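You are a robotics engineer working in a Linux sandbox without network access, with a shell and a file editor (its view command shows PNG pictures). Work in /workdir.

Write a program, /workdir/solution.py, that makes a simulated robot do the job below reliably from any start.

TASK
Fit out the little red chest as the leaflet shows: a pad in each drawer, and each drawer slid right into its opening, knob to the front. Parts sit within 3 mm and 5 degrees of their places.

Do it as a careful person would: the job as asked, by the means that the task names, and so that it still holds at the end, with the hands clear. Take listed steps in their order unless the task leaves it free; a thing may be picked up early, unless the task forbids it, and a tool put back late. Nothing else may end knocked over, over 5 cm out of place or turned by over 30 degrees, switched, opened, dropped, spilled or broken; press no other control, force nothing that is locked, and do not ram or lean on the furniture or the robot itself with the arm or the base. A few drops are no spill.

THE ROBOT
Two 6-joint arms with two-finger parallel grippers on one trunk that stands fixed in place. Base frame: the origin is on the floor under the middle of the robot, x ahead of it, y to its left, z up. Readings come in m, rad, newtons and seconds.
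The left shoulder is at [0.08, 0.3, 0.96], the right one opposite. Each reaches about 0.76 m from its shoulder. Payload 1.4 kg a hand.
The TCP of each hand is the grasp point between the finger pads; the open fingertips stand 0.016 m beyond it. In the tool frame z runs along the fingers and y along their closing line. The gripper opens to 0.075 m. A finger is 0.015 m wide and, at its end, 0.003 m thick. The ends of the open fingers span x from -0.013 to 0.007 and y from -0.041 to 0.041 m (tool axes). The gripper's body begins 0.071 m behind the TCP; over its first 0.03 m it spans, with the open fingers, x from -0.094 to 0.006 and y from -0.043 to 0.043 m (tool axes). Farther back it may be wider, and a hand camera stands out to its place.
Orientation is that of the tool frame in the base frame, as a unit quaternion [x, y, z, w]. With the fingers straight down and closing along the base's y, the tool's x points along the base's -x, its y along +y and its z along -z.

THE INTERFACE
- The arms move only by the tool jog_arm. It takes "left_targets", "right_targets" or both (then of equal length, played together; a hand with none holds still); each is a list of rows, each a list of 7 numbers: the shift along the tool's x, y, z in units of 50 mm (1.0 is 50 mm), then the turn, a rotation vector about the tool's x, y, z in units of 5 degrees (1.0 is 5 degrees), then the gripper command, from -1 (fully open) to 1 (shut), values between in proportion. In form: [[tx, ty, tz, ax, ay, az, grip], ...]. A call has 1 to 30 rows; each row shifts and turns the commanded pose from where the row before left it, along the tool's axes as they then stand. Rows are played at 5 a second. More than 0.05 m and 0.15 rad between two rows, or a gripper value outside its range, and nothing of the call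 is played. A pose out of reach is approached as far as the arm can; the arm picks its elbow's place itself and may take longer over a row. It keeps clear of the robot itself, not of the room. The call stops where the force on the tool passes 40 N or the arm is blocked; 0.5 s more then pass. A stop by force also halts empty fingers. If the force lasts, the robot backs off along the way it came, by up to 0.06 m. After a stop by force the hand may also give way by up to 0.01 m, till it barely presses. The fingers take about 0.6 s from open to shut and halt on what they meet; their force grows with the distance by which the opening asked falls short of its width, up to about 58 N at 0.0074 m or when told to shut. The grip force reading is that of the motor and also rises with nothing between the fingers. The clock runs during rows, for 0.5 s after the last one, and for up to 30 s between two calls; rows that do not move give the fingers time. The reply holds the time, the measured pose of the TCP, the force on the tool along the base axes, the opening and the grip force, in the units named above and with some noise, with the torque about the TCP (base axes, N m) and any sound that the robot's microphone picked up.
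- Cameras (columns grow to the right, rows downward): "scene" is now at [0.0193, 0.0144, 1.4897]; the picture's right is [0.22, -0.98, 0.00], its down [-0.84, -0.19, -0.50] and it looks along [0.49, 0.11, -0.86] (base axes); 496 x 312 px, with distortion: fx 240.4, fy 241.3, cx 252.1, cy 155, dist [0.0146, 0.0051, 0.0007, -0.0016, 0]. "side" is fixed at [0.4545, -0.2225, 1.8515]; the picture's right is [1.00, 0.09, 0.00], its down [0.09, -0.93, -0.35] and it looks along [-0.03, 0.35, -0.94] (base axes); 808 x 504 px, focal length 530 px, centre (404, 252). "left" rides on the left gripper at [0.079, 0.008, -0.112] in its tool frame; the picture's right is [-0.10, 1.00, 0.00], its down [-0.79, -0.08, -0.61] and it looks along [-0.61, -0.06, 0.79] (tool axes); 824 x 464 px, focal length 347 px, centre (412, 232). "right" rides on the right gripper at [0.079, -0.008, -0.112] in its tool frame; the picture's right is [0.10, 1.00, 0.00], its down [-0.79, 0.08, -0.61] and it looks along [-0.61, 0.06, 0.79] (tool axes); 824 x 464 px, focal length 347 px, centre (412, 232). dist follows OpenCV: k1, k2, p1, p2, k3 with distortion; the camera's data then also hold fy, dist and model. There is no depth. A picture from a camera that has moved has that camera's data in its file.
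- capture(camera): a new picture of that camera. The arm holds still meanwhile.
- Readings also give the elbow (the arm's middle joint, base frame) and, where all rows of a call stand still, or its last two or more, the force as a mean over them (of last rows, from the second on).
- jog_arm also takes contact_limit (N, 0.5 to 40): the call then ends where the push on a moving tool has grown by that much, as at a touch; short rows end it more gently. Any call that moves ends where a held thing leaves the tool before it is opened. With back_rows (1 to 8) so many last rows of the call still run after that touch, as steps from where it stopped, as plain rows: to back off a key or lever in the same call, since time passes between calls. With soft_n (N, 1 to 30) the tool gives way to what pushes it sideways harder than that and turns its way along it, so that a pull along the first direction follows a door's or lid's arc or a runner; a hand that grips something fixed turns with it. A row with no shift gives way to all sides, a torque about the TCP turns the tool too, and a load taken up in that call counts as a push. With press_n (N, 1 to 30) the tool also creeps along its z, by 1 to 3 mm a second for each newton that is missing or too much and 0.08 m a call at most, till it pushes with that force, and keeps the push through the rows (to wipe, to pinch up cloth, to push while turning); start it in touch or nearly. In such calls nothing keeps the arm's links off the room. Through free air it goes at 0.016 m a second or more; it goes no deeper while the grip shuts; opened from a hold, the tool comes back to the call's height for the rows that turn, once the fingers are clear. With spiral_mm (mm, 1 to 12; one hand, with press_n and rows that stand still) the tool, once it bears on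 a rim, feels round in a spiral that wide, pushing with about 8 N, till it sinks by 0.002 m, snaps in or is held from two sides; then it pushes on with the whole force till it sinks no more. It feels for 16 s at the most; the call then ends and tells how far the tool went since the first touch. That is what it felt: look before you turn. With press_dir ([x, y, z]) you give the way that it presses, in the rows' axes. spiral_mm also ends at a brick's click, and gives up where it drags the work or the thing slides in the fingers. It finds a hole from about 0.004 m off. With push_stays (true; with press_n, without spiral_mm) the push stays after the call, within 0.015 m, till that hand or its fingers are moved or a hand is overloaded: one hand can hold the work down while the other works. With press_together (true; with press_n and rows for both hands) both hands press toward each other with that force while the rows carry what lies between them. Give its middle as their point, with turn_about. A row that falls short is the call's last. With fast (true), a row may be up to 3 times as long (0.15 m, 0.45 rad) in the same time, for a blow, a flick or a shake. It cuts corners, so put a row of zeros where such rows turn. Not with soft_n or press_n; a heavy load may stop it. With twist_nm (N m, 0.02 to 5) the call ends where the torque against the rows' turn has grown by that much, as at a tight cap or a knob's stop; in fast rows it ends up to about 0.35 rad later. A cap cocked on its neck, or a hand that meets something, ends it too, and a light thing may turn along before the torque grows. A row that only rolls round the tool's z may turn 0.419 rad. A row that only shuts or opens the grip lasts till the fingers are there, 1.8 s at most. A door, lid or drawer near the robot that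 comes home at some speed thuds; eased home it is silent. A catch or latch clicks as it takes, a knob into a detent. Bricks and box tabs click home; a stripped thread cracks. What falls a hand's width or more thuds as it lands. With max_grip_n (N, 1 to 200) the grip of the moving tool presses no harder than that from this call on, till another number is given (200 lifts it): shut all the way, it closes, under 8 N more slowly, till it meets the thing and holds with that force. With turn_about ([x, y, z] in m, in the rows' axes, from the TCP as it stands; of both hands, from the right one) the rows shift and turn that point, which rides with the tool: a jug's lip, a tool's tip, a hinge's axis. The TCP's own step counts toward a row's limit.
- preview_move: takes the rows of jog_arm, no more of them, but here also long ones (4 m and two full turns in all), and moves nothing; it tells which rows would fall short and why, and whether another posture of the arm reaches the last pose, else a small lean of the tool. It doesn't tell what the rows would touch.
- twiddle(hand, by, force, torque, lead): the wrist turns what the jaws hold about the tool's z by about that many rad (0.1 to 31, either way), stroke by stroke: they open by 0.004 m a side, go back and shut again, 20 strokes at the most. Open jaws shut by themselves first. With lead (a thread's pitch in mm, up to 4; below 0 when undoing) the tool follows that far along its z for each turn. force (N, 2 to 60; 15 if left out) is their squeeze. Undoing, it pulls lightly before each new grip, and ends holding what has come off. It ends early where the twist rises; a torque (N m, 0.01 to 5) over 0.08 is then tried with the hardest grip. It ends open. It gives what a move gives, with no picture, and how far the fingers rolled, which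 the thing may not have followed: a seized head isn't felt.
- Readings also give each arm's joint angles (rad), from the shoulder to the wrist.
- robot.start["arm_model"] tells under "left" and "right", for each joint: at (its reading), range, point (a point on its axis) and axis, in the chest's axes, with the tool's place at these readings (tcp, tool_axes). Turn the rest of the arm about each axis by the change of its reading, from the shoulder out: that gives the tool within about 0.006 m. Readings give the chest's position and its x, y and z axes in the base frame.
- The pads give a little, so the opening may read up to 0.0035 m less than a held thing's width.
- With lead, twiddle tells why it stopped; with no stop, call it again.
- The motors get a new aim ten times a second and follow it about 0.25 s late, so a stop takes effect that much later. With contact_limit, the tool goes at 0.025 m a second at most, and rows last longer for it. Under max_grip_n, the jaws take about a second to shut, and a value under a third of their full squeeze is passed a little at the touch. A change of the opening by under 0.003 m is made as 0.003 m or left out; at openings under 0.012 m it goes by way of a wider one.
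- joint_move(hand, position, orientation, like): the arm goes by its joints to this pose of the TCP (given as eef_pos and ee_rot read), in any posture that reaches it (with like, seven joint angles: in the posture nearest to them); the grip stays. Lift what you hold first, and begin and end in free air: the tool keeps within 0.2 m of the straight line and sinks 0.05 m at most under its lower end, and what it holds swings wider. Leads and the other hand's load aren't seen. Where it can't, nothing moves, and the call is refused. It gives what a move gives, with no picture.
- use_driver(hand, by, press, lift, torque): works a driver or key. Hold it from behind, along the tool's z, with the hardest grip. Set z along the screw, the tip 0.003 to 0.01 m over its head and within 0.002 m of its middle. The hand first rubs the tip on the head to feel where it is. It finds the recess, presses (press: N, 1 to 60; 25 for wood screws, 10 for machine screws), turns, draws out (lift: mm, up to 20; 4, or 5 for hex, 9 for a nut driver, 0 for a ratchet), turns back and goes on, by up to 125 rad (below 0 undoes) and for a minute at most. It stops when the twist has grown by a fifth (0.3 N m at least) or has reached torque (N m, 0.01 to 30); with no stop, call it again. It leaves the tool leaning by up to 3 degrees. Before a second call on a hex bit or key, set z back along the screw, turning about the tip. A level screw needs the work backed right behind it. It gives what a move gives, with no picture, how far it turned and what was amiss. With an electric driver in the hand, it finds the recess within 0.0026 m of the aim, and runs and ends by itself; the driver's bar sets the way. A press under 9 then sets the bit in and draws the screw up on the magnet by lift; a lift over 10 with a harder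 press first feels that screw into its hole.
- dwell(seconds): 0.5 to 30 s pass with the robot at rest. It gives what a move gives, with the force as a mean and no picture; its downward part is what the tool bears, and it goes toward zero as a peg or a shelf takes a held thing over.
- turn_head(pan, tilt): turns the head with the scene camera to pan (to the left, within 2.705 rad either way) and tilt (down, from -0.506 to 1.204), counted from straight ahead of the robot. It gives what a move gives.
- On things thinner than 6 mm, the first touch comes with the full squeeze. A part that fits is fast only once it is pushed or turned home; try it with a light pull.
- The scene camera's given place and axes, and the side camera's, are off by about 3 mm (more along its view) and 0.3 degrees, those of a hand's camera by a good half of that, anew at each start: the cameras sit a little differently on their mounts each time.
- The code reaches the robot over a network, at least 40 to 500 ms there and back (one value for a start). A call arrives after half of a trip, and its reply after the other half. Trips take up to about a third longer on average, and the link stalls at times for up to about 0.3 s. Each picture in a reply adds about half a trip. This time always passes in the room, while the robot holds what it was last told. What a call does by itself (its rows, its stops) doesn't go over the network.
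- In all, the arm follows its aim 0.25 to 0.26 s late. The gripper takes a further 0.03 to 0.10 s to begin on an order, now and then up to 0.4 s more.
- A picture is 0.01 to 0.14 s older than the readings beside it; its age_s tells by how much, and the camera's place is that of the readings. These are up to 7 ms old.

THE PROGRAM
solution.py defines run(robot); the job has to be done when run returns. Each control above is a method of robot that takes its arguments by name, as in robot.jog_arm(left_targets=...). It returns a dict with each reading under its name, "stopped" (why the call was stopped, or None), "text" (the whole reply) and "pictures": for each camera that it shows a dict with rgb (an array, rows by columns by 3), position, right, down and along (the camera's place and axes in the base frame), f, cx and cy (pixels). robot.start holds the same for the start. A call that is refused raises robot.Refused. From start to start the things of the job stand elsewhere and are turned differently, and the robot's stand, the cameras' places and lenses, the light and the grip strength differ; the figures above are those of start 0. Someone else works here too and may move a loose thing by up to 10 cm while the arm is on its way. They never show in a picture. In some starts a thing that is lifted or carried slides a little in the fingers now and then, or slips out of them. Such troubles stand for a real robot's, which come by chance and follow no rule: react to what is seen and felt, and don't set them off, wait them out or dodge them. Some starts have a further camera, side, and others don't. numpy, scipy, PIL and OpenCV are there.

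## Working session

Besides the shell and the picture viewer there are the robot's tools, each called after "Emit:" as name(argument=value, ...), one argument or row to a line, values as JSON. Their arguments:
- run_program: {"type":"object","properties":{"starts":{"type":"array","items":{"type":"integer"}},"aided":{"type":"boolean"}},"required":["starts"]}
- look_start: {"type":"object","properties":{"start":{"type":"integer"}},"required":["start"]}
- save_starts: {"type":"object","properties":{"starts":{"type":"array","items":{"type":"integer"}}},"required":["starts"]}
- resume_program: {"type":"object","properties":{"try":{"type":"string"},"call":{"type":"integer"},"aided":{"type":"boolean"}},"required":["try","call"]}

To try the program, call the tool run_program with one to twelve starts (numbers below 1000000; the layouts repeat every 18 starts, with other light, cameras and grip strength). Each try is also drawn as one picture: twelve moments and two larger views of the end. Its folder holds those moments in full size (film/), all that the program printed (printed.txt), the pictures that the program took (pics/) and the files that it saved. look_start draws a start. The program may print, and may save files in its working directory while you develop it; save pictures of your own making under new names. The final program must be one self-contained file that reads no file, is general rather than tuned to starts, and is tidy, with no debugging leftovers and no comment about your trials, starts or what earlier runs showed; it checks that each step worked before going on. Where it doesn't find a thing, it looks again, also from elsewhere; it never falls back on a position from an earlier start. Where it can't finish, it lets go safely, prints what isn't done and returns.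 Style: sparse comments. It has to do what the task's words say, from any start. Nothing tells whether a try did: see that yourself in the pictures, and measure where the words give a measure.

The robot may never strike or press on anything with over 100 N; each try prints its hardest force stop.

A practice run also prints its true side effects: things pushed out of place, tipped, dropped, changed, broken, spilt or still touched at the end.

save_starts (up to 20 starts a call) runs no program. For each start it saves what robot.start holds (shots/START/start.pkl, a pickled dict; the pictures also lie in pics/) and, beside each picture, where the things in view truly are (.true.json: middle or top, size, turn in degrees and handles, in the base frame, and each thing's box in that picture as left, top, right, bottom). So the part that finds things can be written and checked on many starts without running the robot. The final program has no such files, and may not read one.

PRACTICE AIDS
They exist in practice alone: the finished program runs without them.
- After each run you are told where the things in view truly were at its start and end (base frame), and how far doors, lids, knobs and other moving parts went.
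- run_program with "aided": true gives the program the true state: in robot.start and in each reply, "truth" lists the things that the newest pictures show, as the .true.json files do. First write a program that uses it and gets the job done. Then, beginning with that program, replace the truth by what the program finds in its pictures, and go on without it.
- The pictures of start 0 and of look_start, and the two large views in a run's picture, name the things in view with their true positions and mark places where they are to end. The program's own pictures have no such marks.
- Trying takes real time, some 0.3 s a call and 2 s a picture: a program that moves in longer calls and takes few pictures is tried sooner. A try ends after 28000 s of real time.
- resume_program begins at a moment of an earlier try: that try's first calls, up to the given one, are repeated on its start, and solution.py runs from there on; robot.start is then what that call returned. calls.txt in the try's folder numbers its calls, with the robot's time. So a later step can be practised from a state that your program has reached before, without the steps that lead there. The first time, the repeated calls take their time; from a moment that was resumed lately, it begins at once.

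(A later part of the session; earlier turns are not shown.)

Emit:
run_program(
  starts=[203,234,237,238,239,244,246,235,242,243,245,248],
  aided=true,
)

```text
start 203: the program ran to its end; ended at 2193 s after 875 calls; force stops 0; side effects: none; picture: runs/029_start203/film.png
truly, at the start (base frame, m): drawer chest case middle [0.436, 0.078, 0.785], turned 71.0 degrees; card drawer middle [0.257, -0.256, 0.755], turned -39.0 degrees; brooch pad middle [0.629, -0.04, 0.751], turned -109.0 degrees; card drawer middle [0.586, 0.133, 0.755], turned -110.0 degrees; brooch pad middle [0.501, -0.309, 0.751], turned -133.0 degrees; card drawer middle [0.307, -0.105, 0.755], turned -169.0 degrees; ring pad middle [0.712, 0.014, 0.751], turned -154.0 degrees; card drawer middle [0.655, 0.213, 0.755], turned -152.0 degrees; ring pad middle [0.521, -0.146, 0.751], turned -79.0 degrees; movement cover middle [0.166, -0.378, 0.756], turned -45.0 degrees; parts rest middle [0.184, -0.396, 0.747], turned -45.0 degrees; wing knob middle [0.216, -0.428, 0.759], turned -135.0 degrees
truly, at the end (base frame, m): drawer chest case middle [0.489, 0.062, 0.785], turned 1.0 degrees; card drawer middle [0.458, 0.053, 0.775], turned 1.0 degrees; brooch pad middle [0.519, 0.06, 0.774], turned 1.0 degrees; card drawer middle [0.519, 0.053, 0.775], turned 1.0 degrees; brooch pad middle [0.458, 0.06, 0.774], turned 1.0 degrees; card drawer middle [0.458, 0.052, 0.81], turned 2.0 degrees; ring pad middle [0.52, 0.06, 0.809], turned 2.0 degrees; card drawer middle [0.52, 0.052, 0.81], turned 1.0 degrees; ring pad middle [0.458, 0.06, 0.809], turned -178.0 degrees; long divider middle [0.117, -0.456, 0.761], turned -45.0 degrees; short divider middle [0.085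, -0.488, 0.761], turned -45.0 degrees; short divider middle [0.053, -0.52, 0.761], turned -45.0 degrees; divider rack middle [0.085, -0.488, 0.748], turned -135.0 degrees; wing knob middle [0.216, -0.428, 0.759], turned -135.0 degrees; movement cover middle [0.166, -0.378, 0.756], turned -45.0 degrees; parts rest middle [0.184, -0.396, 0.747], turned -45.0 degrees
Looking again: the teal drawer's knob is at its other end
Looking again: the black part has moved
Each drawer has its pad and is home

start 234: the program ran to its end; ended at 1546 s after 721 calls; force stops 0; side effects: none; picture: runs/029_start234/film.png
truly, at the start (base frame, m): drawer chest case middle [0.367, 0.091, 0.785], turned 116.0 degrees; card drawer middle [0.541, -0.147, 0.755], turned -27.0 degrees; brooch pad middle [0.445, 0.388, 0.751], turned -74.0 degrees; card drawer middle [0.435, 0.227, 0.755], turned -39.0 degrees; brooch pad middle [0.686, -0.018, 0.751], turned -12.0 degrees; card drawer middle [0.498, -0.015, 0.755], turned -42.0 degrees; ring pad middle [0.408, 0.479, 0.751], turned -33.0 degrees; card drawer middle [0.223, 0.267, 0.755], turned -82.0 degrees; ring pad middle [0.61, 0.102, 0.751], turned -67.0 degrees; leaflet middle [0.69, 0.389, 0.873], turned -44.0 degrees
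truly, at the end (base frame, m): drawer chest case middle [0.355, 0.032, 0.785], turned 152.0 degrees; card drawer middle [0.386, 0.027, 0.775], turned 152.0 degrees; brooch pad middle [0.328, 0.048, 0.774], turned 152.0 degrees; card drawer middle [0.332, 0.055, 0.775], turned 152.0 degrees; brooch pad middle [0.383, 0.021, 0.774], turned 152.0 degrees; card drawer middle [0.387, 0.026, 0.81], turned 152.0 degrees; ring pad middle [0.328, 0.048, 0.809], turned -27.0 degrees; card drawer middle [0.332, 0.055, 0.81], turned 153.0 degrees; ring pad middle [0.383, 0.019, 0.809], turned -29.0 degrees
Looking again: out of the left arm's reach
Looking again: out of the right arm's reach
Looking again: out of the left arm's reach
Looking again: the pink drawer missed its opening
Each drawer has its pad and is home

start 237: the program ran to its end; ended at 1135 s after 557 calls; force stops 0; side effects: none; picture: runs/029_start237/film.png
truly, at the start (base frame, m): drawer chest case middle [0.41, 0.051, 0.785], turned 66.0 degrees; card drawer middle [0.24, -0.207, 0.755], turned -139.0 degrees; brooch pad middle [0.575, -0.03, 0.751], turned -165.0 degrees; card drawer middle [0.574, 0.116, 0.755], turned -119.0 degrees; brooch pad middle [0.38, -0.285, 0.751], turned -1.0 degrees; card drawer middle [0.309, -0.049, 0.755], turned -141.0 degrees; ring pad middle [0.721, 0.154, 0.751], turned 88.0 degrees; card drawer middle [0.599, 0.26, 0.755], turned -153.0 degrees; ring pad middle [0.436, -0.122, 0.751], turned -168.0 degrees; movement cover middle [0.166, -0.378, 0.756], turned -45.0 degrees; parts rest middle [0.184, -0.396, 0.747], turned -45.0 degrees; wing knob middle [0.216, -0.428, 0.759], turned -135.0 degrees; long divider middle [0.117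, -0.456, 0.761], turned -45.0 degrees; leaflet middle [0.672, -0.27, 0.873], turned -124.0 degrees
truly, at the end (base frame, m): drawer chest case middle [0.452, 0.043, 0.785], turned 0.0 degrees; card drawer middle [0.421, 0.034, 0.775], turned 0.0 degrees; brooch pad middle [0.482, 0.041, 0.774], turned 0.0 degrees; card drawer middle [0.482, 0.034, 0.775], turned 0.0 degrees; brooch pad middle [0.421, 0.041, 0.774], turned 1.0 degrees; card drawer middle [0.421, 0.034, 0.81], turned 0.0 degrees; ring pad middle [0.482, 0.041, 0.809], turned -179.0 degrees; card drawer middle [0.482, 0.033, 0.81], turned 1.0 degrees; ring pad middle [0.421, 0.042, 0.809], turned 180.0 degrees; long divider middle [0.117, -0.456, 0.761], turned -45.0 degrees; short divider middle [0.085, -0.488, 0.761], turned -45.0 degrees; short divider middle [0.053, -0.52, 0.761], turned -45.0 degrees; divider rack middle [0.085, -0.488, 0.748], turned -135.0 degrees; wing knob middle [0.216, -0.428, 0.759], turned -135.0 degrees; movement cover middle [0.166, -0.378, 0.756], turned -45.0 degrees; parts rest middle [0.184, -0.396, 0.747], turned -45.0 degrees
Each drawer has its pad and is home

start 238: the program ran to its end; ended at 1417 s after 575 calls; force stops 0; side effects: none; picture: runs/029_start238/film.png
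truly, at the start (base frame, m): drawer chest case middle [0.456, 0.033, 0.785], turned 66.0 degrees; card drawer middle [0.207, -0.177, 0.755], turned 36.0 degrees; brooch pad middle [0.648, 0.056, 0.751], turned -155.0 degrees; card drawer middle [0.515, 0.17, 0.755], turned -143.0 degrees; brooch pad middle [0.373, -0.305, 0.751], turned -137.0 degrees; card drawer middle [0.315, -0.083, 0.755], turned -141.0 degrees; ring pad middle [0.725, 0.182, 0.751], turned -115.0 degrees; card drawer middle [0.606, 0.237, 0.755], turned 35.0 degrees; ring pad middle [0.395, -0.182, 0.751], turned -111.0 degrees; movement cover middle [0.166, -0.378, 0.756], turned -45.0 degrees; parts rest middle [0.184, -0.396, 0.747], turned -45.0 degrees; wing knob middle [0.216, -0.428, 0.759], turned -135.0 degrees; divider rack middle [0.085, -0.488, 0.748], turned -135.0 degrees
truly, at the end (base frame, m): drawer chest case middle [0.47, 0.007, 0.785], turned 1.0 degrees; card drawer middle [0.44, -0.002, 0.775], turned 1.0 degrees; brooch pad middle [0.501, 0.006, 0.774], turned 1.0 degrees; card drawer middle [0.501, -0.002, 0.775], turned 1.0 degrees; brooch pad middle [0.44, 0.005, 0.774], turned 1.0 degrees; card drawer middle [0.44, -0.003, 0.81], turned 1.0 degrees; ring pad middle [0.501, 0.006, 0.809], turned -178.0 degrees; card drawer middle [0.501, -0.002, 0.81], turned 2.0 degrees; ring pad middle [0.44, 0.005, 0.809], turned -178.0 degrees; long divider middle [0.117, -0.456, 0.761], turned -45.0 degrees; short divider middle [0.085, -0.488, 0.761], turned -45.0 degrees; short divider middle [0.053, -0.52, 0.761], turned -45.0 degrees; divider rack middle [0.085, -0.488, 0.748], turned -135.0 degrees; wing knob middle [0.216, -0.428, 0.759], turned -135.0 degrees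; movement cover middle [0.166, -0.378, 0.756], turned -45.0 degrees; parts rest middle [0.184, -0.396, 0.747], turned -45.0 degrees
Looking again: the teal drawer's knob is at its other end
Each drawer has its pad and is home

start 239: the program ran to its end; ended at 2030 s after 891 calls; force stops 0; side effects: none; picture: runs/029_start239/film.png
truly, at the start (base frame, m): drawer chest case middle [0.436, 0.078, 0.785], turned 71.0 degrees; card drawer middle [0.257, -0.256, 0.755], turned -39.0 degrees; brooch pad middle [0.629, -0.04, 0.751], turned -109.0 degrees; card drawer middle [0.586, 0.133, 0.755], turned -110.0 degrees; brooch pad middle [0.501, -0.309, 0.751], turned -133.0 degrees; card drawer middle [0.307, -0.105, 0.755], turned -169.0 degrees; ring pad middle [0.712, 0.014, 0.751], turned -154.0 degrees; card drawer middle [0.655, 0.213, 0.755], turned -152.0 degrees; ring pad middle [0.521, -0.146, 0.751], turned -79.0 degrees; movement cover middle [0.166, -0.378, 0.756], turned -45.0 degrees; parts rest middle [0.184, -0.396, 0.747], turned -45.0 degrees; wing knob middle [0.216, -0.428, 0.759], turned -135.0 degrees
truly, at the end (base frame, m): drawer chest case middle [0.395, -0.145, 0.785], turned -18.0 degrees; card drawer middle [0.363, -0.145, 0.775], turned -18.0 degrees; brooch pad middle [0.423, -0.156, 0.774], turned -18.0 degrees; card drawer middle [0.421, -0.163, 0.775], turned -18.0 degrees; brooch pad middle [0.366, -0.137, 0.774], turned 162.0 degrees; card drawer middle [0.362, -0.145, 0.81], turned -18.0 degrees; ring pad middle [0.712, 0.014, 0.751], turned -154.0 degrees; card drawer middle [0.523, 0.097, 0.755], turned -150.0 degrees; ring pad middle [0.365, -0.137, 0.809], turned 162.0 degrees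; short divider middle [0.085, -0.488, 0.761], turned -45.0 degrees; long divider middle [0.117, -0.456, 0.761], turned -45.0 degrees; short divider middle [0.053, -0.52, 0.761], turned -45.0 degrees; divider rack middle [0.085, -0.488, 0.748], turned -135.0 degrees; wing knob middle [0.216, -0.428, 0.759], turned -135.0 degrees; movement cover middle [0.166, -0.378, 0.756], turned -45.0 degrees; parts rest middle [0.184, -0.396, 0.747], turned -45.0 degrees
Looking again: the purple part has moved
Looking again: the cream part has moved
Looking again: no way to get a pad into the purple drawer
Looking again: no way to get a pad into the purple drawer
Looking again: no way to get a pad into the purple drawer
Looking again: no way to get a pad into the purple drawer
Looking again: no way to get a pad into the purple drawer
Looking again: no way to get a pad into the purple drawer
Looking again: no way to get a pad into the purple drawer
Looking again: no way to get a pad into the purple drawer
Looking again: no way to get a pad into the purple drawer
Looking again: no way to get a pad into the purple drawer
Looking again: no way to get a pad into the purple drawer
Looking again: no way to get a pad into the purple drawer
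Looking again: no way to get a pad into the purple drawer
Looking again: no way to get a pad into the purple drawer
Looking again: no way to get a pad into the purple drawer
Looking again: no way to get a pad into the purple drawer
Looking again: no way to get a pad into the purple drawer
Looking again: no way to get a pad into the purple drawer
Looking again: no way to get a pad into the purple drawer
Looking again: no way to get a pad into the purple drawer
Looking again: no way to get a pad into the purple drawer
Looking again: no way to get a pad into the purple drawer
Looking again: no way to get a pad into the purple drawer
Looking again: no way to get a pad into the purple drawer
Looking again: no way to get a pad into the purple drawer
Looking again: no way to get a pad into the purple drawer
Looking again: no way to get a pad into the purple drawer
Looking again: no way to get a pad into the purple drawer
Looking again: no way to get a pad into the purple drawer
Looking again: no way to get a pad into the purple drawer
Looking again: no way to get a pad into the purple drawer
Looking again: no way to get a pad into the purple drawer
Looking again: no way to get a pad into the purple drawer
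Looking again: no way to get a pad into the purple drawer
Looking again: no way to get a pad into the purple drawer
Looking again: no way to get a pad into the purple drawer
Looking again: no way to get a pad into the purple drawer
Looking again: no way to get a pad into the purple drawer
Looking again: no way to get a pad into the purple drawer
Not done: no pad is seated in the purple drawer; the purple drawer isn't home in its opening

start 244: the program ran to its end; ended at 7293 s after 3658 calls; force stops 0; side effects: none; picture: runs/029_start244/film.png
truly, at the start (base frame, m): drawer chest case middle [0.506, -0.088, 0.785], turned 61.0 degrees; card drawer middle [0.295, -0.412, 0.755], turned -95.0 degrees; brooch pad middle [0.482, 0.037, 0.751], turned -82.0 degrees; card drawer middle [0.22, -0.084, 0.755], turned -7.0 degrees; brooch pad middle [0.52, -0.384, 0.751], turned -78.0 degrees; card drawer middle [0.299, -0.233, 0.755], turned 132.0 degrees; ring pad middle [0.483, 0.153, 0.751], turned -96.0 degrees; card drawer middle [0.303, 0.068, 0.755], turned -56.0 degrees; ring pad middle [0.463, -0.276, 0.751], turned -59.0 degrees; movement cover middle [0.385, -0.6, 0.756], turned 0.0 degrees; leaflet middle [0.703, -0.167, 0.873], turned -91.0 degrees; parts rest middle [0.41, -0.6, 0.747], turned 0.0 degrees; wing knob middle [0.455, -0.6, 0.759], turned -90.0 degrees
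truly, at the end (base frame, m): drawer chest case middle [0.474, -0.043, 0.785], turned 2.0 degrees; card drawer middle [0.445, -0.054, 0.775], turned 2.0 degrees; brooch pad middle [0.506, -0.059, 0.774], turned 3.0 degrees; card drawer middle [0.506, -0.051, 0.775], turned -177.0 degrees; brooch pad middle [0.444, -0.046, 0.774], turned 2.0 degrees; card drawer middle [0.299, -0.233, 0.755], turned 132.0 degrees; ring pad middle [0.481, 0.153, 0.751], turned -97.0 degrees; card drawer middle [0.272, -0.004, 0.755], turned 6.0 degrees; ring pad middle [0.474, -0.309, 0.751], turned -94.0 degrees; movement cover middle [0.385, -0.6, 0.756], turned 0.0 degrees; parts rest middle [0.41, -0.6, 0.747], turned 0.0 degrees; long divider middle [0.405, -0.69, 0.761], turned 0.0 degrees; wing knob middle [0.455, -0.6, 0.759], turned -90.0 degrees; short divider middle [0.405, -0.735, 0.761], turned 0.0 degrees; divider rack middle [0.405, -0.735, 0.748], turned -90.0 degrees; short divider middle [0.405, -0.78, 0.761], turned 0.0 degrees
truly, parts that move: glue warmer heat switch turns from -7 (shut) to 7 (open) degrees: -7 at the start, -7 to -7 on the way, -7 at the end
Looking again: the yellow part has moved
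Looking again: no way to get a pad into the yellow drawer
Looking again: no way to get a pad into the yellow drawer
Looking again: no way to get a pad into the yellow drawer
Looking again: the yellow drawer's knob is at its other end
Looking again: the yellow drawer's knob is at its other end
Not done: the yellow drawer isn't home in its opening; no pad is seated in the pink drawer; the pink drawer isn't home in its opening; no pad is seated in the purple drawer; the purple drawer isn't home in its opening

start 246: the program ran to its end; ended at 1550 s after 692 calls; force stops 0; side effects: none; picture: runs/029_start246/film.png
truly, at the start (base frame, m): drawer chest case middle [0.4, 0.041, 0.785], turned -53.0 degrees; card drawer middle [0.208, -0.135, 0.755], turned -138.0 degrees; brooch pad middle [0.629, -0.043, 0.751], turned 147.0 degrees; card drawer middle [0.524, 0.098, 0.755], turned -168.0 degrees; brooch pad middle [0.328, -0.222, 0.751], turned -70.0 degrees; card drawer middle [0.516, -0.123, 0.755], turned -141.0 degrees; ring pad middle [0.742, 0.042, 0.751], turned -119.0 degrees; card drawer middle [0.65, 0.219, 0.755], turned -163.0 degrees; ring pad middle [0.379, -0.118, 0.751], turned -149.0 degrees; movement cover middle [0.166, -0.378, 0.756], turned -45.0 degrees; parts rest middle [0.184, -0.396, 0.747], turned -45.0 degrees; wing knob middle [0.216, -0.428, 0.759], turned -135.0 degrees
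truly, at the end (base frame, m): drawer chest case middle [0.434, 0.081, 0.785], turned -32.0 degrees; card drawer middle [0.403, 0.088, 0.775], turned -32.0 degrees; brooch pad middle [0.459, 0.062, 0.774], turned -33.0 degrees; card drawer middle [0.455, 0.055, 0.775], turned -33.0 degrees; brooch pad middle [0.408, 0.095, 0.774], turned -32.0 degrees; card drawer middle [0.404, 0.089, 0.81], turned -32.0 degrees; ring pad middle [0.459, 0.063, 0.809], turned -33.0 degrees; card drawer middle [0.455, 0.056, 0.81], turned -32.0 degrees; ring pad middle [0.408, 0.095, 0.809], turned 148.0 degrees; long divider middle [0.117, -0.456, 0.761], turned -45.0 degrees; short divider middle [0.085, -0.488, 0.761], turned -45.0 degrees; short divider middle [0.053, -0.52, 0.761], turned -45.0 degrees; wing knob middle [0.216, -0.428, 0.759], turned -135.0 degrees; divider rack middle [0.085, -0.488, 0.748], turned -135.0 degrees; movement cover middle [0.166, -0.378, 0.756], turned -45.0 degrees; parts rest middle [0.184, -0.396, 0.747], turned -45.0 degrees
Looking again: the yellow drawer's knob is at its other end
Looking again: no room for the fingers at the yellow part
Looking again: the yellow drawer's pad isn't seated
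Looking again: the yellow drawer's knob is at its other end
Looking again: the yellow drawer's knob is at its other end
Looking again: the yellow drawer's knob is at its other end
Each drawer has its pad and is home

start 235: the program ran to its end; ended at 1484 s after 816 calls; force stops 0; side effects: none; picture: runs/029_start235/film.png
truly, at the start (base frame, m): drawer chest case middle [0.539, 0.094, 0.785], turned 110.0 degrees; card drawer middle [0.368, -0.168, 0.755], turned -98.0 degrees; brooch pad middle [0.507, 0.246, 0.751], turned -96.0 degrees; card drawer middle [0.352, 0.192, 0.755], turned 126.0 degrees; brooch pad middle [0.559, -0.175, 0.751], turned 41.0 degrees; card drawer middle [0.331, -0.051, 0.755], turned -59.0 degrees; ring pad middle [0.492, 0.36, 0.751], turned -67.0 degrees; card drawer middle [0.31, 0.368, 0.755], turned -166.0 degrees; ring pad middle [0.471, -0.027, 0.751], turned -87.0 degrees; movement cover middle [0.435, -0.4, 0.756], turned 0.0 degrees
truly, at the end (base frame, m): drawer chest case middle [0.5, 0.085, 0.785], turned -159.0 degrees; card drawer middle [0.525, 0.105, 0.775], turned -159.0 degrees; brooch pad middle [0.471, 0.076, 0.774], turned 21.0 degrees; card drawer middle [0.468, 0.083, 0.775], turned -159.0 degrees; brooch pad middle [0.528, 0.098, 0.774], turned 20.0 degrees; card drawer middle [0.525, 0.105, 0.81], turned -159.0 degrees; ring pad middle [0.527, 0.097, 0.809], turned -159.0 degrees; card drawer middle [0.468, 0.083, 0.81], turned -159.0 degrees; ring pad middle [0.471, 0.076, 0.809], turned -159.0 degrees; movement cover middle [0.435, -0.4, 0.756], turned 0.0 degrees; long divider middle [0.455, -0.49, 0.761], turned 0.0 degrees; short divider middle [0.455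, -0.535, 0.761], turned 0.0 degrees; short divider middle [0.455, -0.58, 0.761], turned 0.0 degrees; divider rack middle [0.455, -0.535, 0.748], turned -90.0 degrees; parts rest middle [0.46, -0.4, 0.747], turned 0.0 degrees; wing knob middle [0.505, -0.4, 0.759], turned -90.0 degrees
Looking again: the black part has moved
Looking again: no way to get a pad into the purple drawer
Looking again: no way to get a pad into the purple drawer
Looking again: no way to get a pad into the purple drawer
Looking again: no way to get a pad into the purple drawer
Looking again: no way to get a pad into the purple drawer
Each drawer has its pad and is home

start 242: the program ran to its end; ended at 998 s after 475 calls; force stops 0; side effects: none; picture: runs/029_start242/film.png
truly, at the start (base frame, m): drawer chest case middle [0.318, -0.173, 0.785], turned -4.0 degrees; card drawer middle [0.36, -0.399, 0.755], turned 64.0 degrees; brooch pad middle [0.451, 0.004, 0.751], turned -58.0 degrees; card drawer middle [0.3, -0.001, 0.755], turned -117.0 degrees; brooch pad middle [0.61, -0.415, 0.751], turned -63.0 degrees; card drawer middle [0.353, -0.294, 0.755], turned -90.0 degrees; ring pad middle [0.577, 0.116, 0.751], turned -74.0 degrees; card drawer middle [0.301, 0.127, 0.755], turned -96.0 degrees; ring pad middle [0.46, -0.186, 0.751], turned -131.0 degrees; movement cover middle [0.435, -0.6, 0.756], turned 0.0 degrees
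truly, at the end (base frame, m): drawer chest case middle [0.317, -0.172, 0.785], turned -4.0 degrees; card drawer middle [0.285, -0.18, 0.775], turned -5.0 degrees; brooch pad middle [0.347, -0.176, 0.774], turned 175.0 degrees; card drawer middle [0.347, -0.183, 0.775], turned -5.0 degrees; brooch pad middle [0.286, -0.172, 0.774], turned 175.0 degrees; ring pad middle [0.347, -0.177, 0.809], turned 175.0 degrees; card drawer middle [0.347, -0.184, 0.81], turned -5.0 degrees; ring pad middle [0.287, -0.172, 0.809], turned 176.0 degrees; movement cover middle [0.435, -0.6, 0.756], turned 0.0 degrees; parts rest middle [0.46, -0.6, 0.747], turned 0.0 degrees; long divider middle [0.455, -0.69, 0.761], turned 0.0 degrees; wing knob middle [0.505, -0.6, 0.759], turned -90.0 degrees; short divider middle [0.455, -0.735, 0.761], turned 0.0 degrees; divider rack middle [0.455, -0.735, 0.748], turned -90.0 degrees
Looking again: the pink part has moved
Each drawer has its pad and is home

start 243: the program ran to its end; ended at 1118 s after 521 calls; force stops 0; side effects: none; picture: runs/029_start243/film.png
truly, at the start (base frame, m): drawer chest case middle [0.417, -0.238, 0.785], turned 52.0 degrees; card drawer middle [0.403, -0.552, 0.755], turned -77.0 degrees; brooch pad middle [0.564, -0.058, 0.751], turned -100.0 degrees; card drawer middle [0.368, -0.107, 0.755], turned -93.0 degrees; brooch pad middle [0.52, -0.552, 0.751], turned -149.0 degrees; card drawer middle [0.415, -0.409, 0.755], turned -140.0 degrees; ring pad middle [0.658, 0.023, 0.751], turned -101.0 degrees; card drawer middle [0.431, 0.013, 0.755], turned -93.0 degrees; ring pad middle [0.53, -0.366, 0.751], turned -99.0 degrees; movement cover middle [0.485, -0.75, 0.756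], turned 0.0 degrees
truly, at the end (base frame, m): drawer chest case middle [0.517, -0.141, 0.785], turned -19.0 degrees; card drawer middle [0.485, -0.141, 0.775], turned -18.0 degrees; brooch pad middle [0.544, -0.153, 0.774], turned -19.0 degrees; card drawer middle [0.542, -0.16, 0.775], turned -19.0 degrees; brooch pad middle [0.488, -0.134, 0.774], turned -18.0 degrees; card drawer middle [0.485, -0.142, 0.81], turned -18.0 degrees; ring pad middle [0.545, -0.153, 0.809], turned -19.0 degrees; card drawer middle [0.543, -0.159, 0.81], turned -19.0 degrees; ring pad middle [0.487, -0.135, 0.809], turned -19.0 degrees
Looking again: the teal part has moved
Looking again: the yellow drawer missed its opening
Each drawer has its pad and is home

start 245: the program ran to its end; ended at 902 s after 430 calls; force stops 0; side effects: none; picture: runs/029_start245/film.png
truly, at the start (base frame, m): drawer chest case middle [0.52, 0.047, 0.785], turned -3.0 degrees; card drawer middle [0.4, -0.326, 0.755], turned -13.0 degrees; brooch pad middle [0.535, 0.174, 0.751], turned -67.0 degrees; card drawer middle [0.311, 0.115, 0.755], turned -114.0 degrees; brooch pad middle [0.631, -0.316, 0.751], turned -56.0 degrees; card drawer middle [0.305, -0.087, 0.755], turned -168.0 degrees; ring pad middle [0.536, 0.274, 0.751], turned -56.0 degrees; card drawer middle [0.373, 0.244, 0.755], turned -55.0 degrees; ring pad middle [0.474, -0.126, 0.751], turned 7.0 degrees
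truly, at the end (base frame, m): drawer chest case middle [0.523, 0.052, 0.785], turned -2.0 degrees; card drawer middle [0.492, 0.044, 0.775], turned -2.0 degrees; brooch pad middle [0.554, 0.049, 0.774], turned -3.0 degrees; card drawer middle [0.553, 0.041, 0.775], turned -3.0 degrees; brooch pad middle [0.493, 0.051, 0.774], turned -2.0 degrees; card drawer middle [0.492, 0.044, 0.81], turned -2.0 degrees; ring pad middle [0.553, 0.049, 0.809], turned -2.0 degrees; card drawer middle [0.553, 0.042, 0.81], turned -2.0 degrees; ring pad middle [0.492, 0.051, 0.809], turned 178.0 degrees; movement cover middle [0.435, -0.5, 0.756], turned 0.0 degrees; parts rest middle [0.46, -0.5, 0.747], turned 0.0 degrees; long divider middle [0.455, -0.59, 0.761], turned 0.0 degrees; short divider middle [0.455, -0.635, 0.761], turned 0.0 degrees; divider rack middle [0.455, -0.635, 0.748], turned -90.0 degrees; wing knob middle [0.505, -0.5, 0.759], turned -90.0 degrees; short divider middle [0.455, -0.68, 0.761], turned 0.0 degrees
Looking again: the teal drawer's pad isn't seated
Each drawer has its pad and is home

start 248: the program ran to its end; ended at 953 s after 454 calls; force stops 0; side effects: none; picture: runs/029_start248/film.png
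truly, at the start (base frame, m): drawer chest case middle [0.515, -0.066, 0.785], turned -1.0 degrees; card drawer middle [0.389, -0.372, 0.755], turned -30.0 degrees; brooch pad middle [0.549, 0.04, 0.751], turned -115.0 degrees; card drawer middle [0.358, 0.024, 0.755], turned -66.0 degrees; brooch pad middle [0.446, -0.244, 0.751], turned -86.0 degrees; card drawer middle [0.332, -0.124, 0.755], turned -110.0 degrees; ring pad middle [0.515, 0.14, 0.751], turned -93.0 degrees; card drawer middle [0.368, 0.17, 0.755], turned -43.0 degrees; ring pad middle [0.568, -0.173, 0.751], turned -80.0 degrees; movement cover middle [0.485, -0.55, 0.756], turned 0.0 degrees; parts rest middle [0.51, -0.55, 0.747], turned 0.0 degrees
truly, at the end (base frame, m): drawer chest case middle [0.525, -0.031, 0.785], turned -11.0 degrees; card drawer middle [0.493, -0.034, 0.775], turned -11.0 degrees; brooch pad middle [0.555, -0.04, 0.774], turned -11.0 degrees; card drawer middle [0.553, -0.047, 0.775], turned -11.0 degrees; brooch pad middle [0.494, -0.027, 0.774], turned -12.0 degrees; card drawer middle [0.493, -0.034, 0.81], turned -11.0 degrees; ring pad middle [0.555, -0.039, 0.809], turned -11.0 degrees; card drawer middle [0.553, -0.046, 0.81], turned -11.0 degrees; ring pad middle [0.495, -0.027, 0.809], turned -11.0 degrees; movement cover middle [0.485, -0.55, 0.756], turned 0.0 degrees; parts rest middle [0.51, -0.55, 0.747], turned 0.0 degrees; long divider middle [0.505, -0.64, 0.761], turned 0.0 degrees
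Each drawer has its pad and is home
```

```bash
cd /workdir/dev; grep -vE "^      fit|in-hand|^    lodging|^    out|^ 0\.|^  0|^    miss" ../runs/029_start244/log.txt | grep -E "yellow|!!|cell 1" | sed -E 's/\[([0-9. ]{0,15})[^]]*\]/[\1]/' | cut -c1-135 | head -42; echo; grep -B2 "knob is" ../runs/029_start246/log.txt ../runs/029_start238/log.txt ../runs/029_start203/log.txt | grep measure | sed -E 's/\[([0-9. ]{0,15})[^]]*\]/[\1]/' | cut -c9-150
```

```text
    survey 7 yellow None > (220,-82,-5) | drawer(221,-77,-7 z15)
  44 drag right yellow (220,-82,-5)>(252,-120,-5)  lean 0.5
    measure 47 yellow [0.12 0.81 0.36] (220,-82,-5) > (212,-147,-4) | drawer(220,-156,-5 z15)
   !! drag the yellow part has moved
    survey 51 yellow (212,-147,-4) > (219,-163,-4) | drawer(220,-156,-5 z15)
  51 drag right yellow (219,-163,-4)>(256,-130,-4)  lean 0.4
    measure 55 yellow [0.79 0.78 0.05] (219,-163,-4) > (215,-159,-5) | drawer(220,-156,-5 z15)
    survey 70 yellow (256,-130,-4) > (246,-141,-3) | drawer(250,-135,-4 z15)
 289 fill left yellow (246,-141,-3)
    measure 293 yellow [0.79 0.79 0.37] (246,-141,-3) > (246,-144,-3) | drawer(250,-135,-4 z15)
    measure 303 yellow [0.77 0.77 0.15] (246,-144,-3) > (247,-138,-3) | brooch(251,-127,177 z14) drawer(250,-128,-3 z15)
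 308 pick left yellow (247,-138,-3) g7
    measure 312 yellow [0.71 0.71 0.37] (247,-138,-3) > (246,-138,-3) | brooch(251,-127,177 z14) drawer(250,-128,-3 z15)
   !! pick the yellow drawer's knob is at its other end
 338 pick left yellow (246,-138,177) g0
    measure 343 yellow [0.77 0.77 0.37] (246,-138,177) > (246,-138,177) | brooch(251,-127,177 z14) drawer(250,-128,-3 z15)
    survey 364 yellow (345,136,-39) > (349,130,140) | brooch(349,137,-39 z14) drawer(349,137,141 z15)
 364 pick left yellow (349,130,140) g7
    measure 367 yellow [0.82 0.81 0.36] (349,130,140) > (347,133,141) | brooch(349,137,-39 z14) drawer(349,137,141 z15)
   !! pick the yellow drawer's knob is at its other end
 372 pick right yellow (347,133,-39) g0
    measure 377 yellow [0.81 0.81 0.08] (347,133,-39) > (349,132,-40) | brooch(349,137,-39 z14) drawer(349,137,141 z15)
 384 slide right cell 1 side 1 (457,-62,1)
 404 poke right cell 1 style 0
 421 poke right cell 1 style 0
 438 poke right cell 1 style 0
 460 poke right cell 1 style 0
 478 poke right cell 1 style 0
 495 poke right cell 1 style 0
 515 poke right cell 1 style 0
 533 poke right cell 1 style 0
 551 poke right cell 1 style 0
 569 poke right cell 1 style 0
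 589 poke right cell 1 style 0
 605 poke right cell 1 style 0
 625 poke right cell 1 style 0
 645 poke right cell 1 style 0
 665 poke right cell 1 style 0
 681 poke right cell 1 style 0
 701 poke right cell 1 style 0
 722 poke right cell 1 style 0
 740 poke right cell 1 style 0

029_start246/log.txt-    measure 289 yellow [0.76 0.76 0.35] (547,22,-174) > (542,27,-167) | drawer(549,20,-168 z15)
029_start246/log.txt-    measure 399 yellow [0.85 0.84 0.35] (533,-93,-177) > (534,-87,-177) | brooch(538,-90,-177 z14) drawer(537,-89,-177 z1
029_start246/log.txt-    measure 409 yellow [0.84 0.84 0.35] (536,-89,-177) > (533,-87,-177) | brooch(538,-90,-177 z14) drawer(537,-89,-177 z1
029_start246/log.txt-    measure 419 yellow [0.85 0.86 0.16] (536,-89,-177) > (535,-88,-177) | brooch(538,-90,-177 z14) drawer(537,-89,-177 z1
029_start238/log.txt-    measure 156 teal [0.75 0.75 0.29] (269,-180,-146) > (268,-178,-145) | drawer(265,-177,35 z15) brooch(265,-177,35 z14)
029_start203/log.txt-    measure 184 teal [0.72 0.72 0.33] (255,-263,143) > (255,-263,143) | drawer(257,-258,-39 z15) brooch(256,-258,-39 z14)
```

```bash
cd /workdir; ls; ls src dev; wc src/*.py; df -h /workdir | tail -1
```

```text
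dev
pics
runs
shots
solution.py
src
src_bak020
src_bak024
src_bak025
src_bak027
start0
dev:
__pycache__
a.png
brief.sh
chk.py
conf0.pkl
conf1.pkl
dims0.py
ed.py
ev.sh
feat.npy
fing.py
fits.pkl
fuzz.sh
harness.py
held.pkl
inject.json
kin.py
kinds.pkl
layouts.py
lib.py
lodge.pkl
lodge0.pkl
lodge1.pkl
mkset.py
mot.py
plans.sh
resume.json
scenes.png
set0.pkl
set1.pkl
setstat.py
sheet.py
sheet2.py
side0.png
side1.png
side2.png
summ.py
t1.py
t_210.py
t_c2.py
t_cal.py
t_cal2.py
t_conf.py
t_cream.py
t_dbg.py
t_dbg2.py
t_e.py
t_eval.py
t_feat.py
t_fit.py
t_fric.py
t_fuzz.py
t_grey.py
t_grey2.py
t_hand.py
t_hand2.py
t_head.py
t_held.py
t_held2.py
t_held3.py
t_iou.py
t_kal.py
t_lodge.py
t_lodge2.py
t_ph.py
t_ph2.py
t_ph3.py
t_plan.py
t_push.py
t_scene.py
t_show.py
t_sq.py
t_step.py
t_still.py
t_tune.py
t_tune2.py
t_x.py
x_pull.py
x_self.py
zoom.py

src:
a_geometry.py
b_shapes.py
c_view.py
d_arm.py
e_world.py
f_motions.py
g_observer.py
h_handler.py
i_fitter.py
   109    400   2809 src/a_geometry.py
   111    749   5362 src/b_shapes.py
   381   2691  20503 src/c_view.py
   258   1599  12790 src/d_arm.py
   163   1022   8118 src/e_world.py
   173   1228   8471 src/f_motions.py
   295   1929  16701 src/g_observer.py
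   249   1235  11756 src/h_handler.py
   413   2341  21783 src/i_fitter.py
  2152  13194 108293 total
/dev/vda        252G  8.3G   73G  11% /
```

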